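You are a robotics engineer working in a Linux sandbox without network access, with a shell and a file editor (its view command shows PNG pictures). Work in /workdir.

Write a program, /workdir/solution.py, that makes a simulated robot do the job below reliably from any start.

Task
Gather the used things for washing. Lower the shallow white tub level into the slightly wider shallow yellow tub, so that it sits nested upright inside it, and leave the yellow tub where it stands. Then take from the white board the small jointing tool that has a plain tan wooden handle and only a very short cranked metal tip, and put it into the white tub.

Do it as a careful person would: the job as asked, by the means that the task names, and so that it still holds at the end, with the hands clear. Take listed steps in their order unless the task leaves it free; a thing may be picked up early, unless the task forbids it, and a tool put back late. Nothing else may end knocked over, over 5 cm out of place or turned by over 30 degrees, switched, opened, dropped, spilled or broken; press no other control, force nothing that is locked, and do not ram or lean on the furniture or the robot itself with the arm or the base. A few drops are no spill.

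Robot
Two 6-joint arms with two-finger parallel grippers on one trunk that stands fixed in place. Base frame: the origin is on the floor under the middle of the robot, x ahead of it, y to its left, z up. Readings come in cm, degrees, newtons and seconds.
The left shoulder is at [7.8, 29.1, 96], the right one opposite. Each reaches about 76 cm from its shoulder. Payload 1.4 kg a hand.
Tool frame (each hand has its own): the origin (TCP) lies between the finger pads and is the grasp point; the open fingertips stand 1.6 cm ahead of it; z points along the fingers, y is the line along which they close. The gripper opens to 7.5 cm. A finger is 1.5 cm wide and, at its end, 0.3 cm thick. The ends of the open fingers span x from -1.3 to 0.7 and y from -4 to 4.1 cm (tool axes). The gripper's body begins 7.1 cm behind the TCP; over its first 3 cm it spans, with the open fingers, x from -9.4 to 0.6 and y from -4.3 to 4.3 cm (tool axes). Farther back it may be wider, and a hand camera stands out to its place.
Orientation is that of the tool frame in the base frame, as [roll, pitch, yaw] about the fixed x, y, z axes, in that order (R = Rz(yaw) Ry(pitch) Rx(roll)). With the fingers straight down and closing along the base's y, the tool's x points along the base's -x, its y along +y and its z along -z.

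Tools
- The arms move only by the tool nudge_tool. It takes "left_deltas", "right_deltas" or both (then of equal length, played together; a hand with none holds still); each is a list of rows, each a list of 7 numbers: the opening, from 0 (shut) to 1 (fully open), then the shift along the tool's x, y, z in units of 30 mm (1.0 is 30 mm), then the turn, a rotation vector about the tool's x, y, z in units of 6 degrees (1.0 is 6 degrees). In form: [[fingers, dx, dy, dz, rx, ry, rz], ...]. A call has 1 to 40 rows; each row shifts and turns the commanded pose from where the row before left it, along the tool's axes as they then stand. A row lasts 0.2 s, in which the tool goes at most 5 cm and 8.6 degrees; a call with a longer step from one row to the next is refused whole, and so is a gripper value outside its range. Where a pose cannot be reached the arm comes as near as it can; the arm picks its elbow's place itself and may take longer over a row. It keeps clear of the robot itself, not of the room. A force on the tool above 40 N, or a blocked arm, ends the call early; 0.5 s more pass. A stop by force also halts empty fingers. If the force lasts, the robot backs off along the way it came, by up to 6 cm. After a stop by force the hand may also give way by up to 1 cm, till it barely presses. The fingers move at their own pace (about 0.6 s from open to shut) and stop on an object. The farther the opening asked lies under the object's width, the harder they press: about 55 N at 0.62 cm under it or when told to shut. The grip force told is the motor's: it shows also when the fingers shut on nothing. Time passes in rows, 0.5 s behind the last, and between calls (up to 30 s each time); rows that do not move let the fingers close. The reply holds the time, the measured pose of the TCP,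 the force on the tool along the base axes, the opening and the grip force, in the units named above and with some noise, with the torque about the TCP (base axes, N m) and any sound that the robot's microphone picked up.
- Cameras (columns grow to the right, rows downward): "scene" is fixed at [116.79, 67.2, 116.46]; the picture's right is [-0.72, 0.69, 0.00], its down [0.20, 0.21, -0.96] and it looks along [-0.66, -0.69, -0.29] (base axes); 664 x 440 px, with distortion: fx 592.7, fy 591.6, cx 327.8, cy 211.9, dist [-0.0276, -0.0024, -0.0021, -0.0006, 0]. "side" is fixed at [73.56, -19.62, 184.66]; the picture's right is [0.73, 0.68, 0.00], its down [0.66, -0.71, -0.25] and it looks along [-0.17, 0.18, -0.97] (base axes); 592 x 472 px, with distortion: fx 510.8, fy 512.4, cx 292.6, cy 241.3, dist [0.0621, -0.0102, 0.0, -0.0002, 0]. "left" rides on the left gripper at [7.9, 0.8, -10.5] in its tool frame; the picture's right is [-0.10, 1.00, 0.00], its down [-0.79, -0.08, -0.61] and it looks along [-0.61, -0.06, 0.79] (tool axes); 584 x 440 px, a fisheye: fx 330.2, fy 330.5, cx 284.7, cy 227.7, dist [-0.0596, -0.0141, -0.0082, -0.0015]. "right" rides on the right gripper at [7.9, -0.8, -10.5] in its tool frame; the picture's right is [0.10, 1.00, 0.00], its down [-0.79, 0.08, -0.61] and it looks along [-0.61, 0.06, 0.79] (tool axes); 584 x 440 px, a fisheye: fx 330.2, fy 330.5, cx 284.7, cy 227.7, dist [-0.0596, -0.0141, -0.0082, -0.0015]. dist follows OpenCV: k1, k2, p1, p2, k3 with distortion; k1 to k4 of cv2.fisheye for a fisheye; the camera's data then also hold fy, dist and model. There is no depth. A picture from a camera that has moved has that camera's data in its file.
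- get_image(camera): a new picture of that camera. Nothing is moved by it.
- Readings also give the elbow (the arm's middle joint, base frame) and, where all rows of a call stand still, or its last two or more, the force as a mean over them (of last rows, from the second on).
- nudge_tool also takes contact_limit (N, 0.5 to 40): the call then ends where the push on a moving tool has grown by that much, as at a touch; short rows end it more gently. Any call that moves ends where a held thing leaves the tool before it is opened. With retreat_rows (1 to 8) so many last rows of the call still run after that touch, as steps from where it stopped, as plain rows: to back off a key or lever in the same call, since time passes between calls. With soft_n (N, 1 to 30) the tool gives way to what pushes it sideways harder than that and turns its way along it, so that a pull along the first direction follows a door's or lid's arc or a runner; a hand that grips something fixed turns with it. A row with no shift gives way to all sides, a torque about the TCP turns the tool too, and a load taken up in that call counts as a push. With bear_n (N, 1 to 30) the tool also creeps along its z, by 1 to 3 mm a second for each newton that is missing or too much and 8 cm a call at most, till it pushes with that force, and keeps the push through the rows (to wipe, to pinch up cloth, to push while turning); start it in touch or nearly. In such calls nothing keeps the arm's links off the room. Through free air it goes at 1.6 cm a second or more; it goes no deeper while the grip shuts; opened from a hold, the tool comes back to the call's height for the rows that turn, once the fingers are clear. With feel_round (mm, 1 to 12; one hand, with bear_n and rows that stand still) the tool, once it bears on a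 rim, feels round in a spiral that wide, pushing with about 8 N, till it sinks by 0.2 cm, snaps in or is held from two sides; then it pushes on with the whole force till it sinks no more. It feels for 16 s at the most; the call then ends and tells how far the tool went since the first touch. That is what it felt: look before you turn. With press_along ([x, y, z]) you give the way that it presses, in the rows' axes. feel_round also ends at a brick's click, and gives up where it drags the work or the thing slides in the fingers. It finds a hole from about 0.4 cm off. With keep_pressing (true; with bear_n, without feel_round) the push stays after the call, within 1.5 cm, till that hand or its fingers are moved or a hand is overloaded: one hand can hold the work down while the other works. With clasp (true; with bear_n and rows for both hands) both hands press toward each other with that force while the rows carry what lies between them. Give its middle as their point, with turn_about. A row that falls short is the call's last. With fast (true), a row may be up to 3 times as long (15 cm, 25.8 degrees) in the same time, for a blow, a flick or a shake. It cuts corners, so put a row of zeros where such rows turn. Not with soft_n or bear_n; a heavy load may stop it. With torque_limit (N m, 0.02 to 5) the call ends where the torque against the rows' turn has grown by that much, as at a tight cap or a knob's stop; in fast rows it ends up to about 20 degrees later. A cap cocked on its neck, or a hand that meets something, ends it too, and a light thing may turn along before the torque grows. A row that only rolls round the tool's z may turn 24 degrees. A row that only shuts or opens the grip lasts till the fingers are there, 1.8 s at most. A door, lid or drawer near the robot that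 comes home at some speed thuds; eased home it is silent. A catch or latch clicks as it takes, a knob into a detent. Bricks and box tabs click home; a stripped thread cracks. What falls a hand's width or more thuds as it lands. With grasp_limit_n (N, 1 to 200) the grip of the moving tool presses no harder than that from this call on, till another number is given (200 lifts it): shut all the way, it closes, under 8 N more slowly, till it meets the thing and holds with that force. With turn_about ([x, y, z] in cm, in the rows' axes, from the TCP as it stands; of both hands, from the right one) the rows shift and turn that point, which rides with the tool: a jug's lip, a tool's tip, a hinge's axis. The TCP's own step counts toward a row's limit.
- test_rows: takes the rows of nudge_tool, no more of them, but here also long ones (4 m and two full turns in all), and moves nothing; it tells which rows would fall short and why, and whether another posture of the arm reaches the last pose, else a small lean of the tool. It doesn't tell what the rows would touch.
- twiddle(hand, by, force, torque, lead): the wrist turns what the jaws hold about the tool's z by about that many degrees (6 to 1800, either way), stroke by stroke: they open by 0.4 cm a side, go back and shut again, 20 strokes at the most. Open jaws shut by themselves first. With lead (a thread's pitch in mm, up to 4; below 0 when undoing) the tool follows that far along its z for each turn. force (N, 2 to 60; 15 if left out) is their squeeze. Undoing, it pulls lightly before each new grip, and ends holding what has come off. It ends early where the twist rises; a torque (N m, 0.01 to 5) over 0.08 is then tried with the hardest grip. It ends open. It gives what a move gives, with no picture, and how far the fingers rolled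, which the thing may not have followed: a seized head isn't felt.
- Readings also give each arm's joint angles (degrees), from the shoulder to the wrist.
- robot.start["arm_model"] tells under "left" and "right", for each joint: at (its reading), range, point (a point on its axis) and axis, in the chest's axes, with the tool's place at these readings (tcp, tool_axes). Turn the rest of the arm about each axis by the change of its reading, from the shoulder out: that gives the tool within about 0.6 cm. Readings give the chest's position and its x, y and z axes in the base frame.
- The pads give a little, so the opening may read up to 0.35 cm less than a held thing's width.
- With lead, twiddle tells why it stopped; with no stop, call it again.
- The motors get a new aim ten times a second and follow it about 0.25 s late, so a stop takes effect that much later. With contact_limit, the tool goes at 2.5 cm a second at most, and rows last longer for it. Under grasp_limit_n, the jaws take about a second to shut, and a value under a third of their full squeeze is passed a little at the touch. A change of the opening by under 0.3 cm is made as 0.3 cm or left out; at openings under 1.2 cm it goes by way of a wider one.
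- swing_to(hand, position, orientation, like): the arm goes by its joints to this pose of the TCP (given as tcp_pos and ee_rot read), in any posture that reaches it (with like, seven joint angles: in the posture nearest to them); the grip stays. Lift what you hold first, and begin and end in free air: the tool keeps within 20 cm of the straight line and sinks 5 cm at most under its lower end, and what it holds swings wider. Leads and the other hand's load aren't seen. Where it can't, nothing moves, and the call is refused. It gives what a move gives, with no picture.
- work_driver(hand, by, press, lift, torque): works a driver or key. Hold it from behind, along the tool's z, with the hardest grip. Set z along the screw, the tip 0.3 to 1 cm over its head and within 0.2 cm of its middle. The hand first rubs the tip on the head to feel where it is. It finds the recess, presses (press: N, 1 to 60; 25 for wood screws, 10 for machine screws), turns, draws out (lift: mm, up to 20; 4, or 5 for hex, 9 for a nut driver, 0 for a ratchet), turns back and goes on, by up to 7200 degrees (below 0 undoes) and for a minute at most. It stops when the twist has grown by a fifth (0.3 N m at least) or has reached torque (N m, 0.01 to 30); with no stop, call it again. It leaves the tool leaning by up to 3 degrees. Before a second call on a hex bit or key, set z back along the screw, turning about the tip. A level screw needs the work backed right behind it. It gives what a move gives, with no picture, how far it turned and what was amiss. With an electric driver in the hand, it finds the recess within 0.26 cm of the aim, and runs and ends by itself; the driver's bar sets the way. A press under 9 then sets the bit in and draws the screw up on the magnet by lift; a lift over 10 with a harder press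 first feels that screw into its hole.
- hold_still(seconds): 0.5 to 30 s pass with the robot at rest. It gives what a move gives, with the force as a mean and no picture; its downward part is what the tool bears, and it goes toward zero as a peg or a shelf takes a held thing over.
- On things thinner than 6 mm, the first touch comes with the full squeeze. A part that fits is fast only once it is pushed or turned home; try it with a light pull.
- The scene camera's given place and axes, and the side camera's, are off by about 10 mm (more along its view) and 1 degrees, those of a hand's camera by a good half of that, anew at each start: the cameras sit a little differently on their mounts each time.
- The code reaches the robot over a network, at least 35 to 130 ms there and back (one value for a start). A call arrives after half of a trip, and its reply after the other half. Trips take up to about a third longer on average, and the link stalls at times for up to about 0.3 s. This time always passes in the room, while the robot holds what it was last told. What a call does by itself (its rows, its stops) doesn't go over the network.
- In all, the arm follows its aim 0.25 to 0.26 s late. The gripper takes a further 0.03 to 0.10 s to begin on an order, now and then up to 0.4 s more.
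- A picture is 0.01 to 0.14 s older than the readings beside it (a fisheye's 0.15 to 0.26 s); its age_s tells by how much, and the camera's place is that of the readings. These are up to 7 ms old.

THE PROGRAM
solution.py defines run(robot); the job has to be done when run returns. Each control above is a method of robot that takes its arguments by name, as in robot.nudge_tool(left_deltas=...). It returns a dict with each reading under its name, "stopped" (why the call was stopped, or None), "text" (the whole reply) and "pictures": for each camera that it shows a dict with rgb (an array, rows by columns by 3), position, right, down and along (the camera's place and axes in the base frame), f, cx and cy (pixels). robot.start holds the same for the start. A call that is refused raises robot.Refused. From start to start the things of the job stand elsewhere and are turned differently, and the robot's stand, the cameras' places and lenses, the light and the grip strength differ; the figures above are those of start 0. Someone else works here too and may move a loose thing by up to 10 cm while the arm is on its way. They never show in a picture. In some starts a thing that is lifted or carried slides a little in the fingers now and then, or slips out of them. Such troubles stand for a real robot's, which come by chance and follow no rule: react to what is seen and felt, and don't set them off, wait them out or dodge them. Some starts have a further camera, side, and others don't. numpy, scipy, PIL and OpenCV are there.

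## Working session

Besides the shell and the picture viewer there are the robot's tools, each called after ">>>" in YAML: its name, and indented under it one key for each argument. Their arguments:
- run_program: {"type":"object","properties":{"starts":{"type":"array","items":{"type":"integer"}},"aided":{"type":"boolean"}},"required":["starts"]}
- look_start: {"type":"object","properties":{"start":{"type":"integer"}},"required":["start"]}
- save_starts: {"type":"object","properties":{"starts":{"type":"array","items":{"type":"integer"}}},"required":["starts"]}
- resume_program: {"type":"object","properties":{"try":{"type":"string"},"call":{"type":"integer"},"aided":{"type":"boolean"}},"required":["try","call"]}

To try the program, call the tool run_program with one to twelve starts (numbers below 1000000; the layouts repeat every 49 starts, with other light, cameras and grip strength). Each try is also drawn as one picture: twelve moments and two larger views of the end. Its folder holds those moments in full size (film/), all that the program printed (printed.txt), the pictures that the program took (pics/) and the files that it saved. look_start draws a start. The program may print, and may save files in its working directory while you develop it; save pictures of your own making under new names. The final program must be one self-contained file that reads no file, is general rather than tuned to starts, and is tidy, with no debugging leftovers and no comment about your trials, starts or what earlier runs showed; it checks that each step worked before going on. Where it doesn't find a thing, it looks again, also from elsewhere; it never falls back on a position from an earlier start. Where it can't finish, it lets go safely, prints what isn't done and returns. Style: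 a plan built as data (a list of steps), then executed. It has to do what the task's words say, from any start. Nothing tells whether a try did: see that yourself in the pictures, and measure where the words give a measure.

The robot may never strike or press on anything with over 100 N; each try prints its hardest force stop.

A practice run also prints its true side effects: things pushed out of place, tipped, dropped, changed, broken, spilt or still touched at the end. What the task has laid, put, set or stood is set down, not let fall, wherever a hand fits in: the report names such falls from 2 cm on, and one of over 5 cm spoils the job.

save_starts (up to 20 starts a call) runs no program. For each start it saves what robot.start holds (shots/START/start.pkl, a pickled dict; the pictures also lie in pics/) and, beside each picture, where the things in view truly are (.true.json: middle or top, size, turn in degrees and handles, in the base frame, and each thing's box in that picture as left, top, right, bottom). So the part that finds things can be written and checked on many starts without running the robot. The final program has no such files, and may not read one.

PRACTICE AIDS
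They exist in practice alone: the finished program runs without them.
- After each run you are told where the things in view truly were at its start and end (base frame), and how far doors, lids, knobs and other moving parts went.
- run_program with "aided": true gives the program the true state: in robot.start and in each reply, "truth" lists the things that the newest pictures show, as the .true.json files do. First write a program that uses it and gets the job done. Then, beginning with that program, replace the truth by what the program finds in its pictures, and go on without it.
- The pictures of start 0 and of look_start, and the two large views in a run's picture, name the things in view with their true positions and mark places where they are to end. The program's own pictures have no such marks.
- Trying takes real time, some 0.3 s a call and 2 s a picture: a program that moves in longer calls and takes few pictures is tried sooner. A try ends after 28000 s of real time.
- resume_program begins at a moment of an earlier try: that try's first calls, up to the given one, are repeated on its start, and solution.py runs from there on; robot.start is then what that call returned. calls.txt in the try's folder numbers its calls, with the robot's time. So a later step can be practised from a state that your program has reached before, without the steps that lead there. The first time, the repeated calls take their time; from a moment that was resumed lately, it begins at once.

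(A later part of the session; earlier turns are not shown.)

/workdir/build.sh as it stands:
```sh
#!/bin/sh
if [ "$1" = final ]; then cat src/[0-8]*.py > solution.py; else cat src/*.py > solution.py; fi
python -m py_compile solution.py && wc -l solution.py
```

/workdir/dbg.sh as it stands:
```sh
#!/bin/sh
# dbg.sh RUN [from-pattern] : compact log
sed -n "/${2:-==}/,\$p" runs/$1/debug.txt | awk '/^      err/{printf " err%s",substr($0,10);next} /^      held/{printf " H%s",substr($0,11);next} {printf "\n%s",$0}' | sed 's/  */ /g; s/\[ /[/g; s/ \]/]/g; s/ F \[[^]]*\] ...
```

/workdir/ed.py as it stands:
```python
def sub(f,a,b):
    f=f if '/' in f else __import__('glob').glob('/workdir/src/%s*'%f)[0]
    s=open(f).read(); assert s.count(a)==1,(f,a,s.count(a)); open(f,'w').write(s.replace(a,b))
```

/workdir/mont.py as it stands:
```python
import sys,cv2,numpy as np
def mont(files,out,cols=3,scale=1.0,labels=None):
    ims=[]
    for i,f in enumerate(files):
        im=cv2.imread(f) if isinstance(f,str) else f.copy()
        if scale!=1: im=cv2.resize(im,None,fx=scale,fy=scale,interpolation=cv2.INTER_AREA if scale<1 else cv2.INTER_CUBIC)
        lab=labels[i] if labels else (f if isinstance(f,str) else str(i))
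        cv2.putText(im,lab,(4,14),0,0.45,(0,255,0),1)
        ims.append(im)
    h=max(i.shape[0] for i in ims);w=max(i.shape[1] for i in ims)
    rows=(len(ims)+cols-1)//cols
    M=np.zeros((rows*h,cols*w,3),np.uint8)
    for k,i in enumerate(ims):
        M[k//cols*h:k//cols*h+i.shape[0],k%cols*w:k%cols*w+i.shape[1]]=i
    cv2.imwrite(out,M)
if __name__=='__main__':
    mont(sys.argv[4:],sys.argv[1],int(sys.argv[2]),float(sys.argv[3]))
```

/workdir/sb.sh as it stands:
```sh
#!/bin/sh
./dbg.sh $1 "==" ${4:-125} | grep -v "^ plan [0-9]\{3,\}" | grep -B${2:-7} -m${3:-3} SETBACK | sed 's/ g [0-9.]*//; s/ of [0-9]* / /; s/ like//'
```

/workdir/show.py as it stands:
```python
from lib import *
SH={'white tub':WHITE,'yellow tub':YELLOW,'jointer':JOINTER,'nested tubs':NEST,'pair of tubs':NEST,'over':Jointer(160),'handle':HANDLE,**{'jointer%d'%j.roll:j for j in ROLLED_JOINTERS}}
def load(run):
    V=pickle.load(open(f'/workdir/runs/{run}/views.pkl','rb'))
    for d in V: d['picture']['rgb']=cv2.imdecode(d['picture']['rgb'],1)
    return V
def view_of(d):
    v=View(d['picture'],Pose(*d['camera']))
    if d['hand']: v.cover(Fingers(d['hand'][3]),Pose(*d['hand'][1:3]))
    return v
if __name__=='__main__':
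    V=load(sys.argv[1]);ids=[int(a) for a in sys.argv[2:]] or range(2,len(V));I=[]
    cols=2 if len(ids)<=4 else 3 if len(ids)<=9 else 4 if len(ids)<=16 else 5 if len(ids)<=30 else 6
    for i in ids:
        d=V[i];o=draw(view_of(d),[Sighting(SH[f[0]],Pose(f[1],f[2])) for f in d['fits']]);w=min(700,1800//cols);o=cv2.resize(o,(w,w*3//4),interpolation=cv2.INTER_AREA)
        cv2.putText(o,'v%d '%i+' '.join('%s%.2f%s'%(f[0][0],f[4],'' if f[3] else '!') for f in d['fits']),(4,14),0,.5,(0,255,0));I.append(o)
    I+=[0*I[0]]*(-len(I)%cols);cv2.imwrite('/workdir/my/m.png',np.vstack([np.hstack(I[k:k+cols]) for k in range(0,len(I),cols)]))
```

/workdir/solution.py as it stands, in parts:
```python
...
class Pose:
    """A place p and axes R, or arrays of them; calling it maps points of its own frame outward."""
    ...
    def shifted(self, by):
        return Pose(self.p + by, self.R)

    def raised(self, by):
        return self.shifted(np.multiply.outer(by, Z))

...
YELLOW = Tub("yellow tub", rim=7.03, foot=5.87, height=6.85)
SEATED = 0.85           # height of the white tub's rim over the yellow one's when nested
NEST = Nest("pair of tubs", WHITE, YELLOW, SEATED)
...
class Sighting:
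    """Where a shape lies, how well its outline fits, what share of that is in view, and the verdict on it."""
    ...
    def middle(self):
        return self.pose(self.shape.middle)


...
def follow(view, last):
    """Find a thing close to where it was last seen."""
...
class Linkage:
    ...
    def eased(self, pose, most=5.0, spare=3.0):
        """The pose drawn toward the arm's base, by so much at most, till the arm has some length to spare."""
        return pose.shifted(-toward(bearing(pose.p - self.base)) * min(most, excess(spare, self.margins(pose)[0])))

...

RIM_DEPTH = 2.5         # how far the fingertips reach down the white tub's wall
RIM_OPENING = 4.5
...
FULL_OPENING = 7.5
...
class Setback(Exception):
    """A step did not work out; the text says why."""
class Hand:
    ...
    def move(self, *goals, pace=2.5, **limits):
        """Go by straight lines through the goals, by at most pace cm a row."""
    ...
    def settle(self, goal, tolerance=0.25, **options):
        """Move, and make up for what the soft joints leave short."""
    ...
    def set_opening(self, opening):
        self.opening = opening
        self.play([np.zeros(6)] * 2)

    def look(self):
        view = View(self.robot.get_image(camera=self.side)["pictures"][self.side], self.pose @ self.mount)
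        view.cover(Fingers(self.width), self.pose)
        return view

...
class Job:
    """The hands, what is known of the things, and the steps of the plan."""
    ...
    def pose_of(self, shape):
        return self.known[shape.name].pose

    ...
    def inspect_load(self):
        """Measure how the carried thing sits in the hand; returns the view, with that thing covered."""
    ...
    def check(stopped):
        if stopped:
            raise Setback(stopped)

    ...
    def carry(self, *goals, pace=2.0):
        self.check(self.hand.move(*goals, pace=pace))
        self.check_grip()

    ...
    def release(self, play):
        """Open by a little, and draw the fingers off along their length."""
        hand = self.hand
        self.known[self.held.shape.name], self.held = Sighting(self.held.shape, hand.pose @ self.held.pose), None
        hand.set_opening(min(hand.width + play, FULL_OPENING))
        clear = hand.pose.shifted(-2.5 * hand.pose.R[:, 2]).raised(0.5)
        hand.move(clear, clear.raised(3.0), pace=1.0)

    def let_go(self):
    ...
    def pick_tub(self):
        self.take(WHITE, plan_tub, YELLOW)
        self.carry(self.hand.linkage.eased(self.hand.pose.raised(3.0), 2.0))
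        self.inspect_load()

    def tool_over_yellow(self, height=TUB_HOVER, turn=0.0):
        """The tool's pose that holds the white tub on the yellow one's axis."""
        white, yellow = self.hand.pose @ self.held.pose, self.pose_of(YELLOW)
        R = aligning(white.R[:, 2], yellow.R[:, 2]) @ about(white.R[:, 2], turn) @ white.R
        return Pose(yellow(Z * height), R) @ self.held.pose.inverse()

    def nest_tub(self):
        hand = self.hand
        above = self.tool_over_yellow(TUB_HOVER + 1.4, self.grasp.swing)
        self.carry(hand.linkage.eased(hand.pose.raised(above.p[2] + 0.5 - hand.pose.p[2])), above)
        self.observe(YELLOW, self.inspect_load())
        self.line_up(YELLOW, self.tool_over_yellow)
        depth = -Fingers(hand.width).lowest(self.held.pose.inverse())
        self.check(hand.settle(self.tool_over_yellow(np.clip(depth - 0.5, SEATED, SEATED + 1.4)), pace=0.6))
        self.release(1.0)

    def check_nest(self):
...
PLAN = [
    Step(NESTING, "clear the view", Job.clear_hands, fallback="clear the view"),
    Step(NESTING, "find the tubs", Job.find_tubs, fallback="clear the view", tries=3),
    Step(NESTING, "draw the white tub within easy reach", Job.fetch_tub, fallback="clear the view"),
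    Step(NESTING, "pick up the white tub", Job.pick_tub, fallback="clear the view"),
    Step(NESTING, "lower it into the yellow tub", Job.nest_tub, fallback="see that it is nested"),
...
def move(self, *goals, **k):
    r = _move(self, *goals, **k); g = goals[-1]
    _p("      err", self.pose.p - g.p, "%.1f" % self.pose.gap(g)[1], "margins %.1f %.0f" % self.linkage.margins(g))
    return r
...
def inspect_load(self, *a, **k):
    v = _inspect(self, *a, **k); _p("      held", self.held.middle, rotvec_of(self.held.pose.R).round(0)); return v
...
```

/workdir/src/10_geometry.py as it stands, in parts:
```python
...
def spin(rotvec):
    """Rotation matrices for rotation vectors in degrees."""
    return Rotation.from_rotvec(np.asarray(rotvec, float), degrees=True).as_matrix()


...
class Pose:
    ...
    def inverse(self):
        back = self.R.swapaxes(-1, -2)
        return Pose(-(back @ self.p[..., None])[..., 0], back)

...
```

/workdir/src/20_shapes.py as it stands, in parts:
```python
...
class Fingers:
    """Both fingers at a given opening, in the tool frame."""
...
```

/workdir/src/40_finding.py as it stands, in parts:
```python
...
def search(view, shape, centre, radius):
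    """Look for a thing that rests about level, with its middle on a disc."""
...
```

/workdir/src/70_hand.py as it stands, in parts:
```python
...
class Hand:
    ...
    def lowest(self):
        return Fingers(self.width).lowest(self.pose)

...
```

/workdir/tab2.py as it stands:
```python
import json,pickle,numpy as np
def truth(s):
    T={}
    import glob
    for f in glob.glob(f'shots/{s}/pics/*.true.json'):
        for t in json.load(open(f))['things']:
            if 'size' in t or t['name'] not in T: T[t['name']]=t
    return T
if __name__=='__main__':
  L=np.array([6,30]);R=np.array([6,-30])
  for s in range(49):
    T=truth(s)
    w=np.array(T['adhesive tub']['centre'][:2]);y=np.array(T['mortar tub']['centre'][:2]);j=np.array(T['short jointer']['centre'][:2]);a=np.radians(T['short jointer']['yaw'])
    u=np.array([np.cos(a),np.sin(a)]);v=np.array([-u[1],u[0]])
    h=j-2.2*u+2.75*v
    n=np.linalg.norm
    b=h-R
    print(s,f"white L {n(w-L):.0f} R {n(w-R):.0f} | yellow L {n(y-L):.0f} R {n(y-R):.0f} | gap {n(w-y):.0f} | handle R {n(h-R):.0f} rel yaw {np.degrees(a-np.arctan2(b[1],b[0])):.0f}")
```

```bash
cd /workdir && ./dbg.sh 033_start611 "== pick up the white" 150 | grep -v "^ plan [0-9]\{3,\}" | sed 's/ of [0-9]* / /; s/ like//' | head -52; echo; ./dbg.sh 032_start611 "== lower it" 150 | head -22
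```

```text
== pick up the white tub
 plan 1.1 [1 47.3 -1 83.6 17]
 plan 0.2 [0.9 32 -0.1 -7.9 -37.5]
 #9 t28 l n9 [42.1 31.6 90.7] w 7.49 g 0.0 err [0.2 -0.1 -0.4] 0.7 m 19.8 57
 v6 white tub OK 0.86 sc 0.86 seen 1.00 [48.5 24.1 82.6] [-1 -0 0] col 1.17
 #11 t32 l n9 [49.2 31.1 84.9] w 4.51 g 0.0 err [-0 0.1 0.1] 0.3 m 16.3 67
 v7 white tub OK 0.78 sc 0.78 seen 0.96 [48.6 24.2 82.5] [-1 -0 0] col 1.16
 #13 t35 l n5 [49.3 30.4 81.7] w 4.51 g 0.1 err [0.1 0.1 0.2] 0.4 m 17.4 64
 v8 white tub OK 0.68 sc 0.68 seen 0.91 [48.6 24.2 82.5] [-1 -1 0] col 1.17
 #15 t38 l n2 [49.2 30.3 81.6] w 0.6 g 50.8 
 #16 t40 l n3 [48.9 30.4 84.5] w 0.6 g 50.9 err [-0.3 0 -0.1] 0.6 m 16.6 67
 v9 white tub OK 0.62 sc 0.62 seen 0.80 [48.4 24.3 85.3] [-1 0 -0] col 1.17 H [0 -6.1 0.6] [-6 -148 18]
== lower it into the yellow tub
 #18 t47 l n27 [42.5 -14.4 90.2] w 0.6 g 51.1 err [-0.2 0.2 -0.6] 1.1 m 1.6 38
 v10 white tub OK 0.60 sc 0.60 seen 0.81 [39 -19.4 90.9] [0 5 -29] col 1.07 H [0.2 -6.1 0.8] [-6 -147 20]
 v10 yellow tub OK 0.74 sc 0.74 seen 0.41 [39.4 -18.7 83.3] [-1 1 0] col -1.00
 #20 t52 l n5 [42.9 -13.5 90.2] w 0.6 g 50.9 err [-0.1 0.2 -0.4] 1.0 m 3.4 48
 #21 t53 l n1 [43 -13.5 90.3] w 0.6 g 50.6 err [-0 0.2 -0.3] 0.4 m 3.4 48
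 #22 t54 l n1 [42.9 -13.6 90.4] w 0.6 g 50.6 err [-0.1 0 -0.2] 0.3 m 3.4 48
 v11 white tub OK 0.63 sc 0.63 seen 0.81 [39.3 -18.6 91] [-1 1 -29] col 1.12 H [0.2 -6.1 0.8] [-6 -147 20]
 v11 yellow tub OK 0.70 sc 0.70 seen 0.43 [39.6 -18.6 83.3] [-1 1 0] col -1.00
 #24 t57 l n1 [43.2 -13.5 90.6] w 0.6 g 51.1 err [-0 -0 0] 0.1 m 3.3 47
 v12 white tub OK 0.63 sc 0.63 seen 0.81 [39.7 -18.5 91.3] [-1 0 -29] col 1.07 H [0.2 -6.1 0.8] [-6 -147 20]
 v12 yellow tub OK 0.76 sc 0.76 seen 0.41 [39.7 -18.5 83.2] [-1 1 0] col -1.00
 #26 t63 l n12 [43.3 -13.8 84.5] w 0.6 g 51.3 err [0 -0.2 0.2] 0.3 m 5.1 60
 #27 t64 l n2 [43.4 -13.7 84.5] w 0.6 g 50.9 err [0.1 -0.2 0.2] 0.5 m 5.1 60
 #28 t65 l n2 [43.1 -13.5 83.9] w 0.6 g 50.6 err [-0.1 0.1 -0.4] 0.1 m 5.1 60
 #29 t68 l n2 [43 -13.7 83.9] w 1.58 g 0.1 
 #30 t70 l n7 [42 -11.8 88.7] w 1.58 g 0.0 err [-0.3 0.6 -0.8] 2.3 m 5.2 53
== see that it is nested
 plan 0.0 [8 25 0]
 plan 0.5 [24.9 27 -1.1]
 #31 t75 l n20 [25.3 46.1 101.6] w 1.58 g 0.1 err [0.1 0 -0.4] 1.5 m 12.1 8
 #32 t79 r n12 [34.9 -18.9 96] w 7.49 g 0.1 err [-0.7 -0.1 0.2] 0.7 m 12.5 23
 v13 pair of tubs NO 0.15 sc 0.15 seen 0.99 [34.3 -9.9 82.4] [1 0 -0] col 0.71
SETBACK the white tub isn't seen in the yellow one
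== clear the view
 #34 t84 r n12 [25.4 -45.7 101.8] w 7.49 g 0.0 err [0.2 0.4 -0.2] 0.3 m 12.1 8
== find the tubs
 v14 yellow tub NO 0.21 sc 0.28 seen 1.00 [30.1 3.5 82.9] [-0 9 0] col 0.49
 v15 yellow tub NO 0.32 sc 0.39 seen 1.00 [48.2 -7.7 83] [1 -2 0] col 0.65
 #37 t94 r n10 [46.8 -30.2 96.2] w 7.49 g 0.0 err [-0.2 -0.2 0.2] 0.4 m 6.2 20
 v16 yellow tub NO 0.29 sc 0.36 seen 1.00 [59.5 -52.7 81.2] [-1 1 0] col 0.77
 #39 t100 r n6 [58.7 -30.2 100.4] w 7.49 g 0.2 err [-0.3 -0.1 0.4] 0.4 m 4.4 41
 v17 yellow tub NO 0.20 sc 0.27 seen 0.91 [69.2 -50.4 82.9] [5 2 0] col 0.78
 #41 t107 r n10 [43.4 -10.4 96] w 7.49 g 0.0 err [0.3 -0.1 0] 1.2 m 6.1 22
 v18 yellow tub NO 0.31 sc 0.38 seen 1.00 [41.4 58.7 83.1] [-13 5 -0] col 0.80
 #43 t116 r n14 [44.2 -47.1 96] w 7.49 g 0.0 err [-0.2 -0 0] 0.5 m 6.1 22
 v19 yellow tub NO 0.28 sc 0.35 seen 0.73 [57.4 -56.1 85.7] [-4 -4 0] col 0.76
 #45 t123 r n14 [53.9 -8.7 100.1] w 7.49 g 0.1 err [-0.6 -0.2 0.1] 0.4 m 4.4 41
 v20 yellow tub NO -0.56 sc 0.42 seen 1.00 [62 58.2 85.3] [-14 6 -0] col 1.17


== lower it into the yellow tub
 #19 t49 l n27 [42.7 -14.5 90.2] w 0.6 g 51.0 err [0.1 0.3 -0.5] 1.2 m 1.6 38
 v10 white tub OK of 3 like 0.60 sc 0.60 seen 0.80 [39.3 -19.4 91.4] [-1 5 -29] col 1.06 H [-0.1 -6.1 0.5] [-7 -148 18]
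 v10 yellow tub OK of 3 like 0.73 sc 0.73 seen 0.41 [39.4 -18.7 83.3] [-1 1 0] col -1.00
 #21 t53 l n5 [43 -13.5 89.5] w 0.6 g 51.0 err [0 0.2 -0.8] 1.1 m 3.1 46
 #22 t54 l n1 [42.9 -13.7 90.3] w 0.6 g 51.2 err [-0.1 0 -0] 0.2 m 3.1 46
 v11 white tub OK of 3 like 0.63 sc 0.63 seen 0.80 [39.5 -18.6 91.2] [-1 1 -29] col 1.13 H [-0 -6.1 0.5] [-6 -148 18]
 v11 yellow tub OK of 3 like 0.79 sc 0.79 seen 0.44 [39.4 -18.7 83.3] [-1 1 0] col -1.00
 #24 t61 l n13 [42.8 -13.7 84.2] w 0.6 g 50.8 err [-0 0.1 -0.1] 0.2 m 4.9 58
 #25 t62 l n2 [43 -13.9 84.2] w 1.58 g 0.0 
 #26 t65 l n8 [42.1 -12.8 90.2] w 1.58 g 0.0 err [-0.1 -0.1 0.4] 0.2 m 4.8 52
== see that it is nested
 plan 0.0 [8 25 0]
 plan 0.5 [25 27 -1]
 #27 t70 l n20 [25.2 45.8 102] w 1.58 g 0.2 err [0.1 -0.3 0] 0.4 m 12.1 8
 #28 t74 r n12 [35 -19.1 95.7] w 7.49 g 0.0 err [-0.4 -0.2 -0.2] 0.4 m 12.7 23
 v12 pair of tubs OK of 5 like 0.74 sc 0.74 seen 1.00 [38.6 -20 83.3] [1 4 -0] col 0.95
== find the jointer
 #30 t78 r n8 [47.2 -29.7 96.6] w 7.49 g 0.0 err [0.2 0.3 0.6] 0.9 m 6.2 20
 v13 jointer NO of 8 like 0.33 sc 0.52 seen 1.00 [86.9 22.1 77.2] [0 2 115] mot 0.003
 #32 t86 r n6 [58.7 -29.7 100.3] w 7.49 g 0.0 err [-0.3 0.3 0.3] 0.6 m 4.4 41
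```

View /workdir/runs/033_start611/film.png

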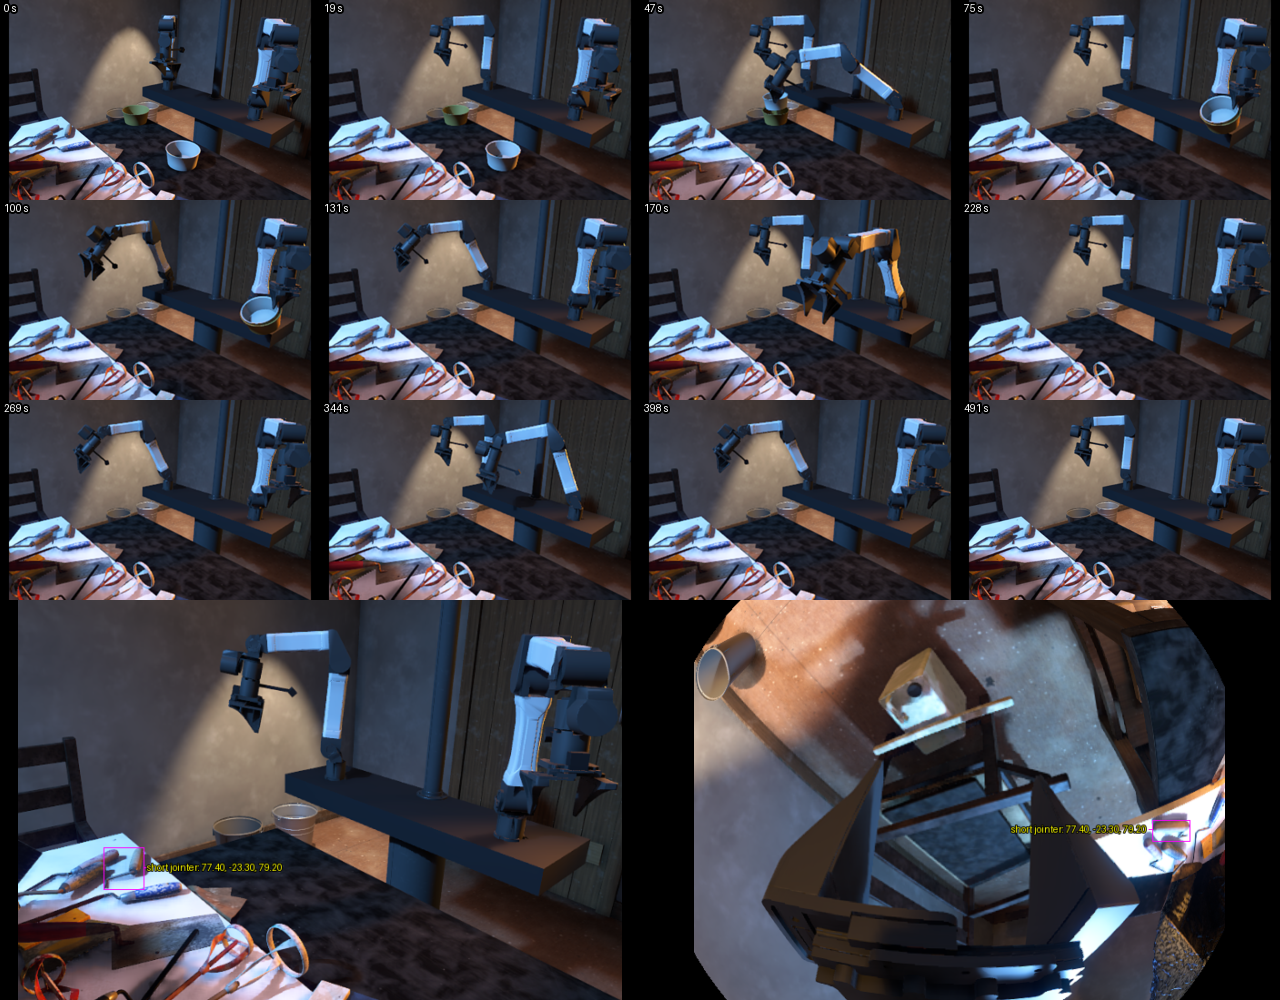

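```bash
cd /workdir && sed -n '26,33p' runs/033_start611/calls.txt; grep -n "^class Tub" -A62 src/20_shapes.py; tail -8 src/20_shapes.py; cat r5.py | head -30; grep -n "def follow" -B1 -A22 src/40_finding.py
```

```text
26 62.6 s nudge_tool
27 64.0 s nudge_tool
28 65.4 s nudge_tool
29 67.8 s nudge_tool
30 70.2 s nudge_tool
31 75.3 s nudge_tool
32 78.8 s nudge_tool
33 78.9 s get_image
31:class Tub:
32-    """A cone with a bead round its rim. Its frame lies at the rim's top, z up."""
33-    BEAD = 0.27
34-    RING = toward(np.arange(0, 360, 6.0))
35-    ROUND = np.cross(Z, RING)
36-    middle = np.zeros(3)
37-
38-    def __init__(self, name, rim, foot, height):
39-        self.name, self.rim, self.foot, self.height = name, rim, foot, height
40-        self.wall = rim + 0.03
41-        self.slope = (self.wall - foot) / height
42-
43-    def bead_outline(self, eye):
44-        """The bead's edges, but for those that blend with the wall or hide behind the near rim."""
45-        points, directions = rod_edges(self.RING * self.rim - Z * self.BEAD, self.ROUND, self.BEAD, eye)
46-        near, open_top = self.RING @ eye > self.rim + 1.3, eye[2] > 0.08 * norm(eye)
47-        distinct = np.r_[~near & open_top, near | open_top]
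48-        return points[distinct], directions[distinct]
49-
50-    def outline(self, eye):
51-        parts = [self.bead_outline(eye)]
52-        level = self.wall + self.slope * eye[2]
53-        facing = self.RING @ eye > level
54-        parts.append(((self.RING * self.foot - Z * self.height)[facing], self.ROUND[facing]))
55-        if abs(level) < 0.95 * norm(eye[:2]):
56-            for side in (-1, 1):
57-                out = toward(bearing(eye) + side * np.degrees(np.arccos(level / norm(eye[:2]))))
58-                parts.append(along_line([out * (self.wall - self.slope) - Z, out * self.foot - Z * self.height], 8))
59-        return [np.vstack(part) for part in zip(*parts)]
60-
61-    def hulls(self):
62-        return [np.vstack([self.RING * (self.rim + self.BEAD), self.RING * self.foot - Z * self.height])]
63-
64-    def overlap(self, pose, balls, margin):
65-        """How far balls (x, y, z, radius) that ride on a pose in this frame must rise to clear tub and bench."""
66-        centres, radii = pose(balls[:, :3]), balls[:, 3]
67-        r, wide = np.hypot(centres[..., 0], centres[..., 1]), radii + margin
68-        inner, outer = self.rim - self.BEAD, self.rim + self.BEAD + 0.7
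69-        beside = excess(np.maximum(inner - r, r - outer))
70-        on_rim = np.sqrt(excess(wide ** 2 - beside ** 2)) - margin
71-        within = np.maximum(0.25 - self.height + radii, (r + wide - inner) / self.slope)
72-        lowest = np.where(beside < wide, on_rim, np.where(r < inner, within, 1.0 - self.height + radii))
73-        return (lowest - centres[..., 2]).max(-1)
74-
75-
76-class Nest(Tub):
77-    """One tub seated in another, in the inner one's frame."""
78-
79-    def __init__(self, name, inner, outer, seated):
80-        super().__init__(name, inner.rim, inner.foot, inner.height)
81-        self.outer, self.drop = outer, Z * seated
82-
83-    def outline(self, eye):
84-        points, directions = self.outer.outline(eye + self.drop)
85-        points = points - self.drop
86-        crossing = points + (eye - points) * ((-self.BEAD - points[:, 2]) / np.maximum(eye[2] - points[:, 2], 0.1))[:, None]
87-        past_rim = (np.hypot(crossing[:, 0], crossing[:, 1]) > self.rim + self.BEAD + 0.1) & (points @ eye > -2 * norm(eye))
88-        return [np.vstack(part) for part in zip(self.bead_outline(eye), (points[past_rim], directions[past_rim]))]
89-
90-
91-class Jointer:
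92-    """A turned handle along x from its butt, and a crank that is rolled up from the right by some degrees."""
93-    name = "jointer"
WHITE = Tub("white tub", rim=6.4, foot=5.64, height=6.3)
YELLOW = Tub("yellow tub", rim=7.03, foot=5.87, height=6.85)
SEATED = 0.85           # height of the white tub's rim over the yellow one's when nested
NEST = Nest("pair of tubs", WHITE, YELLOW, SEATED)
JOINTER, HANDLE = Jointer(0), Handle(0)
ROLLED_JOINTERS = [Jointer(roll) for roll in range(0, 201, 10)]


from show import *
np.set_printoptions(precision=1,suppress=True,linewidth=170)
I=[]
for run,i,c in (('022_start1',10,(61,-31,79.1)),('022_start1',16,(61,-32,79.1)),('022_start10',13,(57,-27,79.1)),('022_start10',16,(57,-27,79.1))):
    V=load(run);v=view_of(V[i]);t=time.time();H=handle_guesses(v,np.array(c),14.)
    S=[fit(v,HANDLE,h,.05,.1) for h in H]
    print(run,i,'%.1fs'%(time.time()-t))
    for s in S: print('  ',s.middle,'%.0f'%bearing(s.pose.R[:,0]),'%.2f %.2f mot %.3f'%(s.score,s.seen,mottling(v,s.pose)))
    I.append(draw(v,S))
cv2.imwrite('my/m.png',np.vstack([np.hstack(I[:2]),np.hstack(I[2:])]))
193-
194:def follow(view, last):
195-    """Find a thing close to where it was last seen."""
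196-    if isinstance(last.shape, Tub):
197-        leeways = [(shift, (turn, turn, 0.0)) for shift, turn in ((0.4, 1.5), (0.8, 2.5), (1.8, 3.5))]
198-    else:
199-        leeways = [(0.3, 1.0), ((0.4, 0.7, 0.5), 1.5), ((1.5, 1.5, 0.7), 4.0)]
200-    fits = [fit(view, last.shape, last.pose, shift, turn) for shift, turn in leeways]
201-    return best_of(view, fits, match, 0.34, np.array([0.0, 0.01, 0.06]))
202-
203-
204:def follow_held(view, held, tool):
205-    """Find a thing in the hand, where it may have slid and swivelled between the pads."""
206-    def fitted(swivel, leeway):
207-        guess = tool @ Pose(R=about(Y, swivel)) @ held.pose
208-        return fit(view, held.shape, guess, (0.5 * leeway, 0.15, 0.5 * leeway), (2.0, 3.5 * leeway, 2.0), tool)
209-
210-    fits, handicaps = [fitted(0, leeway) for leeway in (0.5, 1.2, 2.5)], [0.0, 0.01, 0.04]
211-    if max(match(view, found) for found in fits) < 0.55:
212-        fits, handicaps = fits + [fitted(swivel, 2.0) for swivel in (-15, 15)], handicaps + [0.08, 0.08]
213-    found = best_of(view, fits, match, 0.3, np.array(handicaps))
214-    return found if found and found.score > 0.46 else None
215-
216-
217-def search(view, shape, centre, radius):
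218-    """Look for a thing that rests about level, with its middle on a disc."""
219-    if isinstance(shape, Tub):
220-        fits = [fit(view, shape, pose, 0.8, (3.5, 3.5, 0)) for pose in tub_guesses(view, shape, centre, radius)]
221-        return best_of(view, fits, tub_match if shape is NEST else tub_likeness)
222-    fits = [fit(view, JOINTER, pose, (0.6, 0.5, 0.3), 2.5) for pose in crank_guesses(view, centre, radius)]
223-    return best_of(view, fits, jointer_likeness)
224-
225-
226-def search_fallen(view, centre, heading, is_other_tool):
```

```bash
cd /workdir && cat > x_stuck.py <<'EOF'


# experiment: free stuck tubs
def run(robot):
    np.set_printoptions(precision=1, suppress=True)
    R = dict(robot.start); print([k for k in R])
    def pose(): return Pose(R["left_tcp_pos"], Rotation.from_euler("xyz", R["left_ee_rot"], degrees=True).as_matrix())
    def go(w, world=(0, 0, 0), rot=(0, 0, 0), n=6):
        d = pose().R.T @ np.array(world, float) / 3 / n
        r = robot.nudge_tool(left_deltas=[[w / 7.5, *d, *(np.array(rot) / 6 / n)]] * n + [[w / 7.5, 0, 0, 0, 0, 0, 0]] * 2)
        R.update(r); print(pose().p, R["left_width"], R["left_force"], R["left_torque"], r["stopped"])
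    def snap(name):
        a = robot.get_image(camera="left")["pictures"]["left"]["rgb"]; b = robot.get_image(camera="scene")["pictures"]["scene"]["rgb"]
        b = cv2.resize(b[140:330, 190:420], (584, 440), interpolation=cv2.INTER_CUBIC)
        cv2.imwrite(name + ".png", np.vstack([a, b])[..., ::-1])
    EXPERIMENT
EOF
cat > xs.sh <<'EOF'
#!/bin/sh
(cat src/00*.py src/10*.py; sed "s/EXPERIMENT/$1/" x_stuck.py) > solution.py
EOF
chmod +x xs.sh; ./xs.sh 'snap("a"); f = pose().R[:, 2]; go(1.58, 2.5 * f - 0.5 * Z, n=1); snap("b"); go(1.58, -Z, n=2); snap("c")'
./xs.sh 'snap("a"); f = pose().R[:, 2]; go(1.58, -2.5 * f + 0.5 * Z); snap("b"); go(1.58, 3 * Z); snap("c")'; tail -3 solution.py
```

```text
        b = cv2.resize(b[140:330, 190:420], (584, 440), interpolation=cv2.INTER_CUBIC)
        cv2.imwrite(name + ".png", np.vstack([a, b])[..., ::-1])
    snap("a"); f = pose().R[:, 2]; go(1.58, -2.5 * f + 0.5 * Z); snap("b"); go(1.58, 3 * Z); snap("c")
```

>>> resume_program:
  try: "033_start611"
  call: 29

```text
start 611: the program ran to its end; ended at 73 s after 8 calls; force stops 0; side effects: mortar tub was pushed out of place; mortar tub is still touched; adhesive tub is still touched; picture: runs/034_start611/film.png
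truly, at the start (base frame, cm): adhesive tub middle [48.6, 24.2, 79.4], turned 132.0 degrees; mortar tub middle [39.5, -18.9, 79.7], turned 166.0 degrees; short jointer middle [77.4, -23.3, 79.2], turned 67.0 degrees
truly, at the end (base frame, cm): adhesive tub middle [38.2, -16.3, 83.7], turned 100.0 degrees; mortar tub middle [38.4, -16.0, 82.6], turned 163.0 degrees; short jointer middle [77.4, -23.3, 79.2], turned 67.0 degrees; tan rag middle [66.3, -1.4, 76.5], its own corners [[68.8, 7.8, 76.9], [60.9, -4.4, 76.3], [69.0, -10.2, 76.7], [61.0, 1.8, 76.3]], 62% lying open; safety drawer middle [53.5, 6.8, 63.4], slid to 0.0 (shut 0.0, open 33.0); flat jointer middle [87.2, -9.4, 79.3], turned 6.0 degrees
truly, parts that move: safety drawer slides from 0 (shut) to 330 (open) mm: 0 at the start, 0 to 0 on the way, 0 at the end; fixings drawer slides from 0 (shut) to 330 (open) mm: 0 at the start, 0 to 0 on the way, 0 at the end
['stopped', 'text', 't', 'left_tcp_pos', 'left_ee_rot', 'left_force', 'left_mean force', 'left_torque', 'left_width', 'left_grasp_force', 'left_joint angles', 'left_elbow', 'right_tcp_pos', 'right_ee_rot', 'right_force', 'right_mean force', 'right_torque', 'right_width', 'right_grasp_force', 'right_joint angles', 'right_elbow', "left joints allow a turn about the tool's z of", 'chest position', 'chest axes', 'pictures', 'arm_model']
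[ 42.  -12.2  85.5] 1.58 [3.7, -5.5, -2.5] [-0.02, -0.06, 0.01] None
[ 41.7 -11.8  87.9] 1.58 [0.4, -0.5, -3.5] [-0.01, -0.01, 0.0] None
```

```bash
cd /workdir && cat > abc.sh <<'EOF'
#!/bin/sh
python - "$1" <<'EOP'
import cv2,glob,sys,numpy as np
I=[cv2.imread(f) for f in sorted(glob.glob('runs/%s_start*/?.png'%sys.argv[1]))]
o=np.hstack(I);o=(255*(o/255.)**.7).astype(np.uint8);z=min(1,1700/o.shape[1]);cv2.imwrite('my/m.png',cv2.resize(o,None,fx=z,fy=z,interpolation=cv2.INTER_AREA))
EOP
EOF
chmod +x abc.sh; ./abc.sh 034
```

```text
(no output)
```

View /workdir/my/m.png

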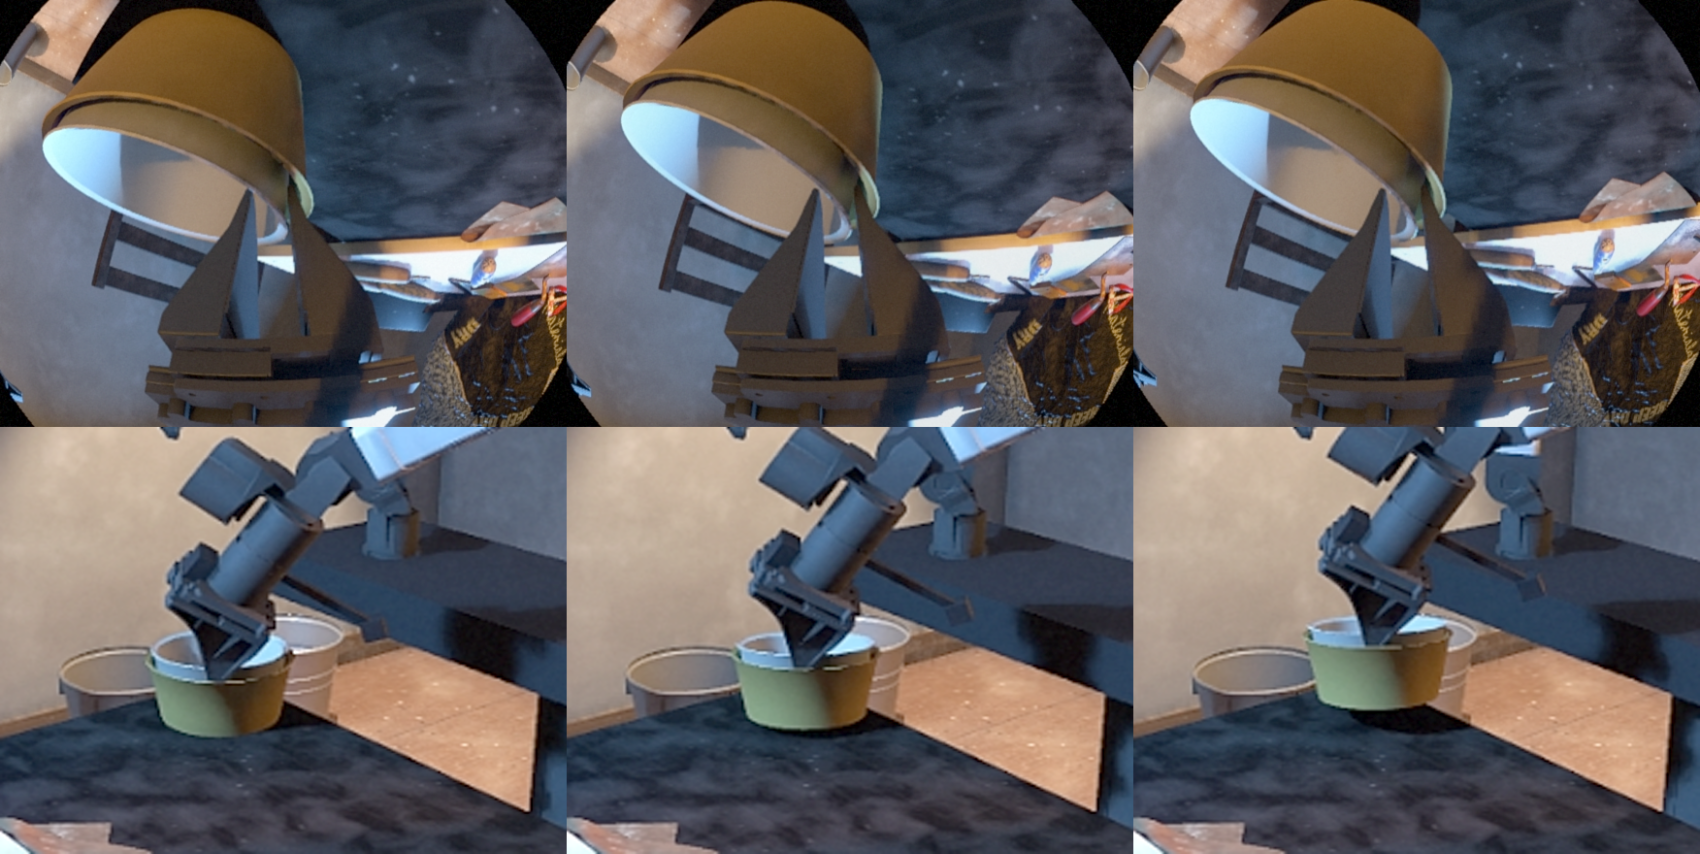

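```bash
cd /workdir && ./xs.sh 'print(pose().R); f = pose().R[:, 2]; go(1.58, -2.5 * f + 0.5 * Z); go(1.58, 2.5 * f - 1.5 * Z); go(0); go(0, 1.5 * Z); snap("a"); go(1.58); go(1.58, 4 * Z); snap("b")'
```

```text
(no output)
```

>>> resume_program:
  try: "033_start611"
  call: 29

```text
start 611: the program ran to its end; ended at 82 s after 10 calls; force stops 0; side effects: none; picture: runs/035_start611/film.png
truly, at the start (base frame, cm): adhesive tub middle [48.6, 24.2, 79.4], turned 132.0 degrees; mortar tub middle [39.5, -18.9, 79.7], turned 166.0 degrees; short jointer middle [77.4, -23.3, 79.2], turned 67.0 degrees
truly, at the end (base frame, cm): adhesive tub middle [39.3, -18.8, 80.7], turned 104.0 degrees; mortar tub middle [39.3, -18.7, 79.7], turned 169.0 degrees; short jointer middle [77.4, -23.3, 79.2], turned 67.0 degrees; tan rag middle [66.3, -1.4, 76.5], its own corners [[68.8, 7.8, 76.9], [60.9, -4.4, 76.3], [69.0, -10.2, 76.7], [61.0, 1.8, 76.3]], 62% lying open; safety drawer middle [53.5, 6.8, 63.4], slid to 0.0 (shut 0.0, open 33.0); flat jointer middle [87.2, -9.4, 79.3], turned 6.0 degrees
truly, parts that move: safety drawer slides from 0 (shut) to 330 (open) mm: 0 at the start, 0 to 0 on the way, 0 at the end
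['stopped', 'text', 't', 'left_tcp_pos', 'left_ee_rot', 'left_force', 'left_mean force', 'left_torque', 'left_width', 'left_grasp_force', 'left_joint angles', 'left_elbow', 'right_tcp_pos', 'right_ee_rot', 'right_force', 'right_mean force', 'right_torque', 'right_width', 'right_grasp_force', 'right_joint angles', 'right_elbow', "left joints allow a turn about the tool's z of", 'chest position', 'chest axes', 'pictures', 'arm_model']
[[-0.7  0.6  0.3]
 [ 0.4  0.8 -0.5]
 [-0.5 -0.2 -0.8]]
[ 42.  -12.2  85.4] 1.58 [3.8, -5.6, -1.4] [-0.05, -0.04, -0.01] None
[ 43.1 -13.6  84.3] 1.58 [-5.3, 4.1, 1.3] [0.09, -0.01, -0.03] None
[ 43.2 -13.8  84.3] 0.6 [-3.5, 5.2, 0.9] [-0.07, 0.01, -0.04] None
[ 43.1 -13.6  84.8] 0.6 [-3.0, 4.3, -1.1] [-0.06, -0.02, -0.01] None
[ 43.  -13.7  84.8] 1.58 [-0.2, 0.7, 0.0] [0.0, -0.01, 0.03] None
[ 43.  -13.5  87.7] 1.58 [-1.1, 1.4, -2.5] [-0.05, -0.02, 0.0] None
```

```bash
cd /workdir && cat > g7.py <<'EOF'
from lib import *
import re
D=[];E=[]
for d in sorted(glob.glob('runs/0*_start*')):
    if int(d[5:8])<26: continue
    try: txt=open(d+'/debug.txt').read()
    except: continue
    for blk in txt.split('== lower it')[1:]:
        blk=blk.split('\n==')[0]
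        H=re.findall(r'held \[([^\]]*)\] \[([^\]]*)\]',blk)
        if not H or 'SETBACK' in blk: print(d,blk.split('SETBACK')[-1][:90].strip(), len(H)); continue
        p,r=[np.array(x.split(),float) for x in H[-1]]
        depth=-Fingers(.6).lowest(Pose(p,spin(r)).inverse())
        L=blk.split('\n');i=[n for n,l in enumerate(L) if ' w 1.' in l][0]
        ez=[float(re.search(r'\[([^\]]*)\]',l).group(1).split()[2]) for l in L[:i] if 'err' in l][-1]
        D.append(depth);E.append(ez)
np.set_printoptions(precision=2,suppress=True,linewidth=170)
print(len(D),np.percentile(D,[0,2,10,50,90,98,100]),np.percentile(E,[0,2,10,50,90,98,100]))
EOF
python g7.py; ./dbg.sh 033_start536 "== pick up the white" 130 | head -22
```

```text
runs/031_start366 the yellow tub isn't in sight where it was
  #23 t53 l n33 [ 33.1 -20.4  98.2] w 0.54 g 5 1
runs/033_start536 stopped in row 8 (left hand): the held thing left the tool; the commanded pose is now the 0
96 [1.71 2.03 2.25 2.51 2.72 2.85 2.91] [-0.4 -0.4 -0.2 -0.   0.2  0.2  0.2]

== pick up the white tub
 plan 0.2 [-0.5 31.9 -0.3 31.1 23.8]
 plan 0.0 [0.2 27.8 -0.1 -17.7 -49.2]
 #9 t27 l n6 [39.2 26.9 91.6] w 7.51 g 0.0 err [0 0 -0.1] 0.6 m 19.8 52
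 v6 white tub OK of 3 like 0.87 sc 0.87 seen 1.00 [43.9 18.3 82.8] [-1 -0 -0] col 1.07
 #11 t31 l n9 [45.7 24.9 85.1] w 4.51 g 0.2 err [-0 -0.1 0.1] 0.1 m 17.3 65
 v7 white tub OK of 3 like 0.83 sc 0.83 seen 0.94 [43.8 18 82.8] [-2 -0 -0] col 1.07
 #13 t35 l n5 [45.6 23.9 81.8] w 4.51 g 0.1 err [0.1 -0 -0] 0.4 m 18.6 61
 v8 white tub OK of 3 like 0.73 sc 0.73 seen 0.89 [43.7 18 82.8] [-2 -1 0] col 0.99
 #15 t38 l n2 [45.7 23.9 81.8] w 0.55 g 60.1 
 #16 t39 l n3 [45.7 23.9 84.8] w 0.44 g 59.6 err [-0 -0 -0] 0.1 m 17.7 64
 v9 white tub OK of 3 like 0.75 sc 0.75 seen 0.83 [43.8 17.9 83.6] [6 -4 -7] col 1.04 H [1.2 -5.9 2.2] [-8 -153 29]
== lower it into the yellow tub
 #18 t43 l n24 [44.6 18.4 93.1] w 0.0 g 43.7 stopped in row 8 (left hand): the held thing left the tool; the commanded pose is now
SETBACK stopped in row 8 (left hand): the held thing left the tool; the commanded pose is now the measured one
 #19 t45 l n2 [44.6 18.4 93.1] w 1.52 g 0.1 
 #20 t47 l n7 [43.6 19.2 98.6] w 1.52 g 0.1 err [-0.1 -0.1 -0.2] 0.5 m 11.2 36
== see that it is nested
 plan 0.0 [8 25 -0]
 plan 0.3 [19.9 26 -0.9]
 #21 t51 l n12 [25.1 45.9 102] w 1.52 g 0.0 err [-0 -0.1 0] 0.5 m 12.1 8
```

```bash
cd /workdir && python - <<'EOF'
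from ed import sub
sub('60','RIM_DEPTH = 2.5 ','RIM_DEPTH = 2.1 ')
sub('70','''    def look(self):''','''    def withdraw(self, play):
        """Open by a little, and draw the fingers off along their length."""
        self.set_opening(min(self.width + play, FULL_OPENING))
        clear = self.pose.shifted(-2.5 * self.pose.R[:, 2]).raised(0.5)
        self.move(clear, clear.raised(3.0), pace=1.0)

    def look(self):''')
sub('80','''        """Open by a little, and draw the fingers off along their length."""
        hand = self.hand
        self.known[self.held.shape.name], self.held = Sighting(self.held.shape, hand.pose @ self.held.pose), None
        hand.set_opening(min(hand.width + play, FULL_OPENING))
        clear = hand.pose.shifted(-2.5 * hand.pose.R[:, 2]).raised(0.5)
        hand.move(clear, clear.raised(3.0), pace=1.0)
''','''        self.known[self.held.shape.name], self.held = Sighting(self.held.shape, self.hand.pose @ self.held.pose), None
        self.hand.withdraw(play)
''')
sub('80','''        self.carry(self.hand.linkage.eased(self.hand.pose.raised(3.0), 2.0))
        self.inspect_load()
''','''        self.carry(self.hand.linkage.eased(self.hand.pose.raised(3.0), 2.0))
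        self.inspect_load()
        if self.pinch_depth() < RIM_DEPTH / 2:
            raise Setback("the white tub has slid down in the fingers")

    def pinch_depth(self):
        return -Fingers(self.hand.width).lowest(self.held.pose.inverse())
''')
sub('80','''        depth = -Fingers(hand.width).lowest(self.held.pose.inverse())
        self.check(hand.settle(self.tool_over_yellow(np.clip(depth - 0.5, SEATED, SEATED + 1.4)), pace=0.6))
        self.release(1.0)
''','''        # The outer fingertip stops level with the yellow rim, since it can wedge between the two walls.
        height = np.clip(self.pinch_depth() - 0.05, SEATED, SEATED + 1.4)
        self.check(hand.settle(self.tool_over_yellow(height), 0.4, pace=0.6))
        seat = hand.pose
        self.release(1.0)
        self.free_fingers(seat)

    def free_fingers(self, seat):
        """If the tubs have risen with the open hand: set them down, lift the white one a little and let go anew."""
        hand, nest = self.hand, self.pose_of(YELLOW).raised(SEATED)
        for lift in (0.9, 1.2, 1.5):
            risen = follow(hand.look(), Sighting(NEST, (hand.pose @ seat.inverse() @ nest).raised(-0.7)))
            if not risen or risen.merit < 0.45 or risen.middle[2] < nest.p[2] + 1.2:
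                return
            hand.settle(seat.raised(0.4), 0.4, pace=0.8)
            hand.set_opening(0.0)
            hand.move(seat.raised(lift), pace=0.6)
            hand.withdraw(1.0)
''')
EOF
cat > x_deep.py <<'EOF'


# practice patch: release too deep, stop after the nest check
_pd = Job.pinch_depth
Job.pinch_depth = lambda self: _pd(self) - (0.9 if self.hand.pose.p[2] > 87.5 else 0)
del PLAN[6:]
EOF
./build.sh; cat x_deep.py >> solution.py
```

```text
1536 solution.py
```

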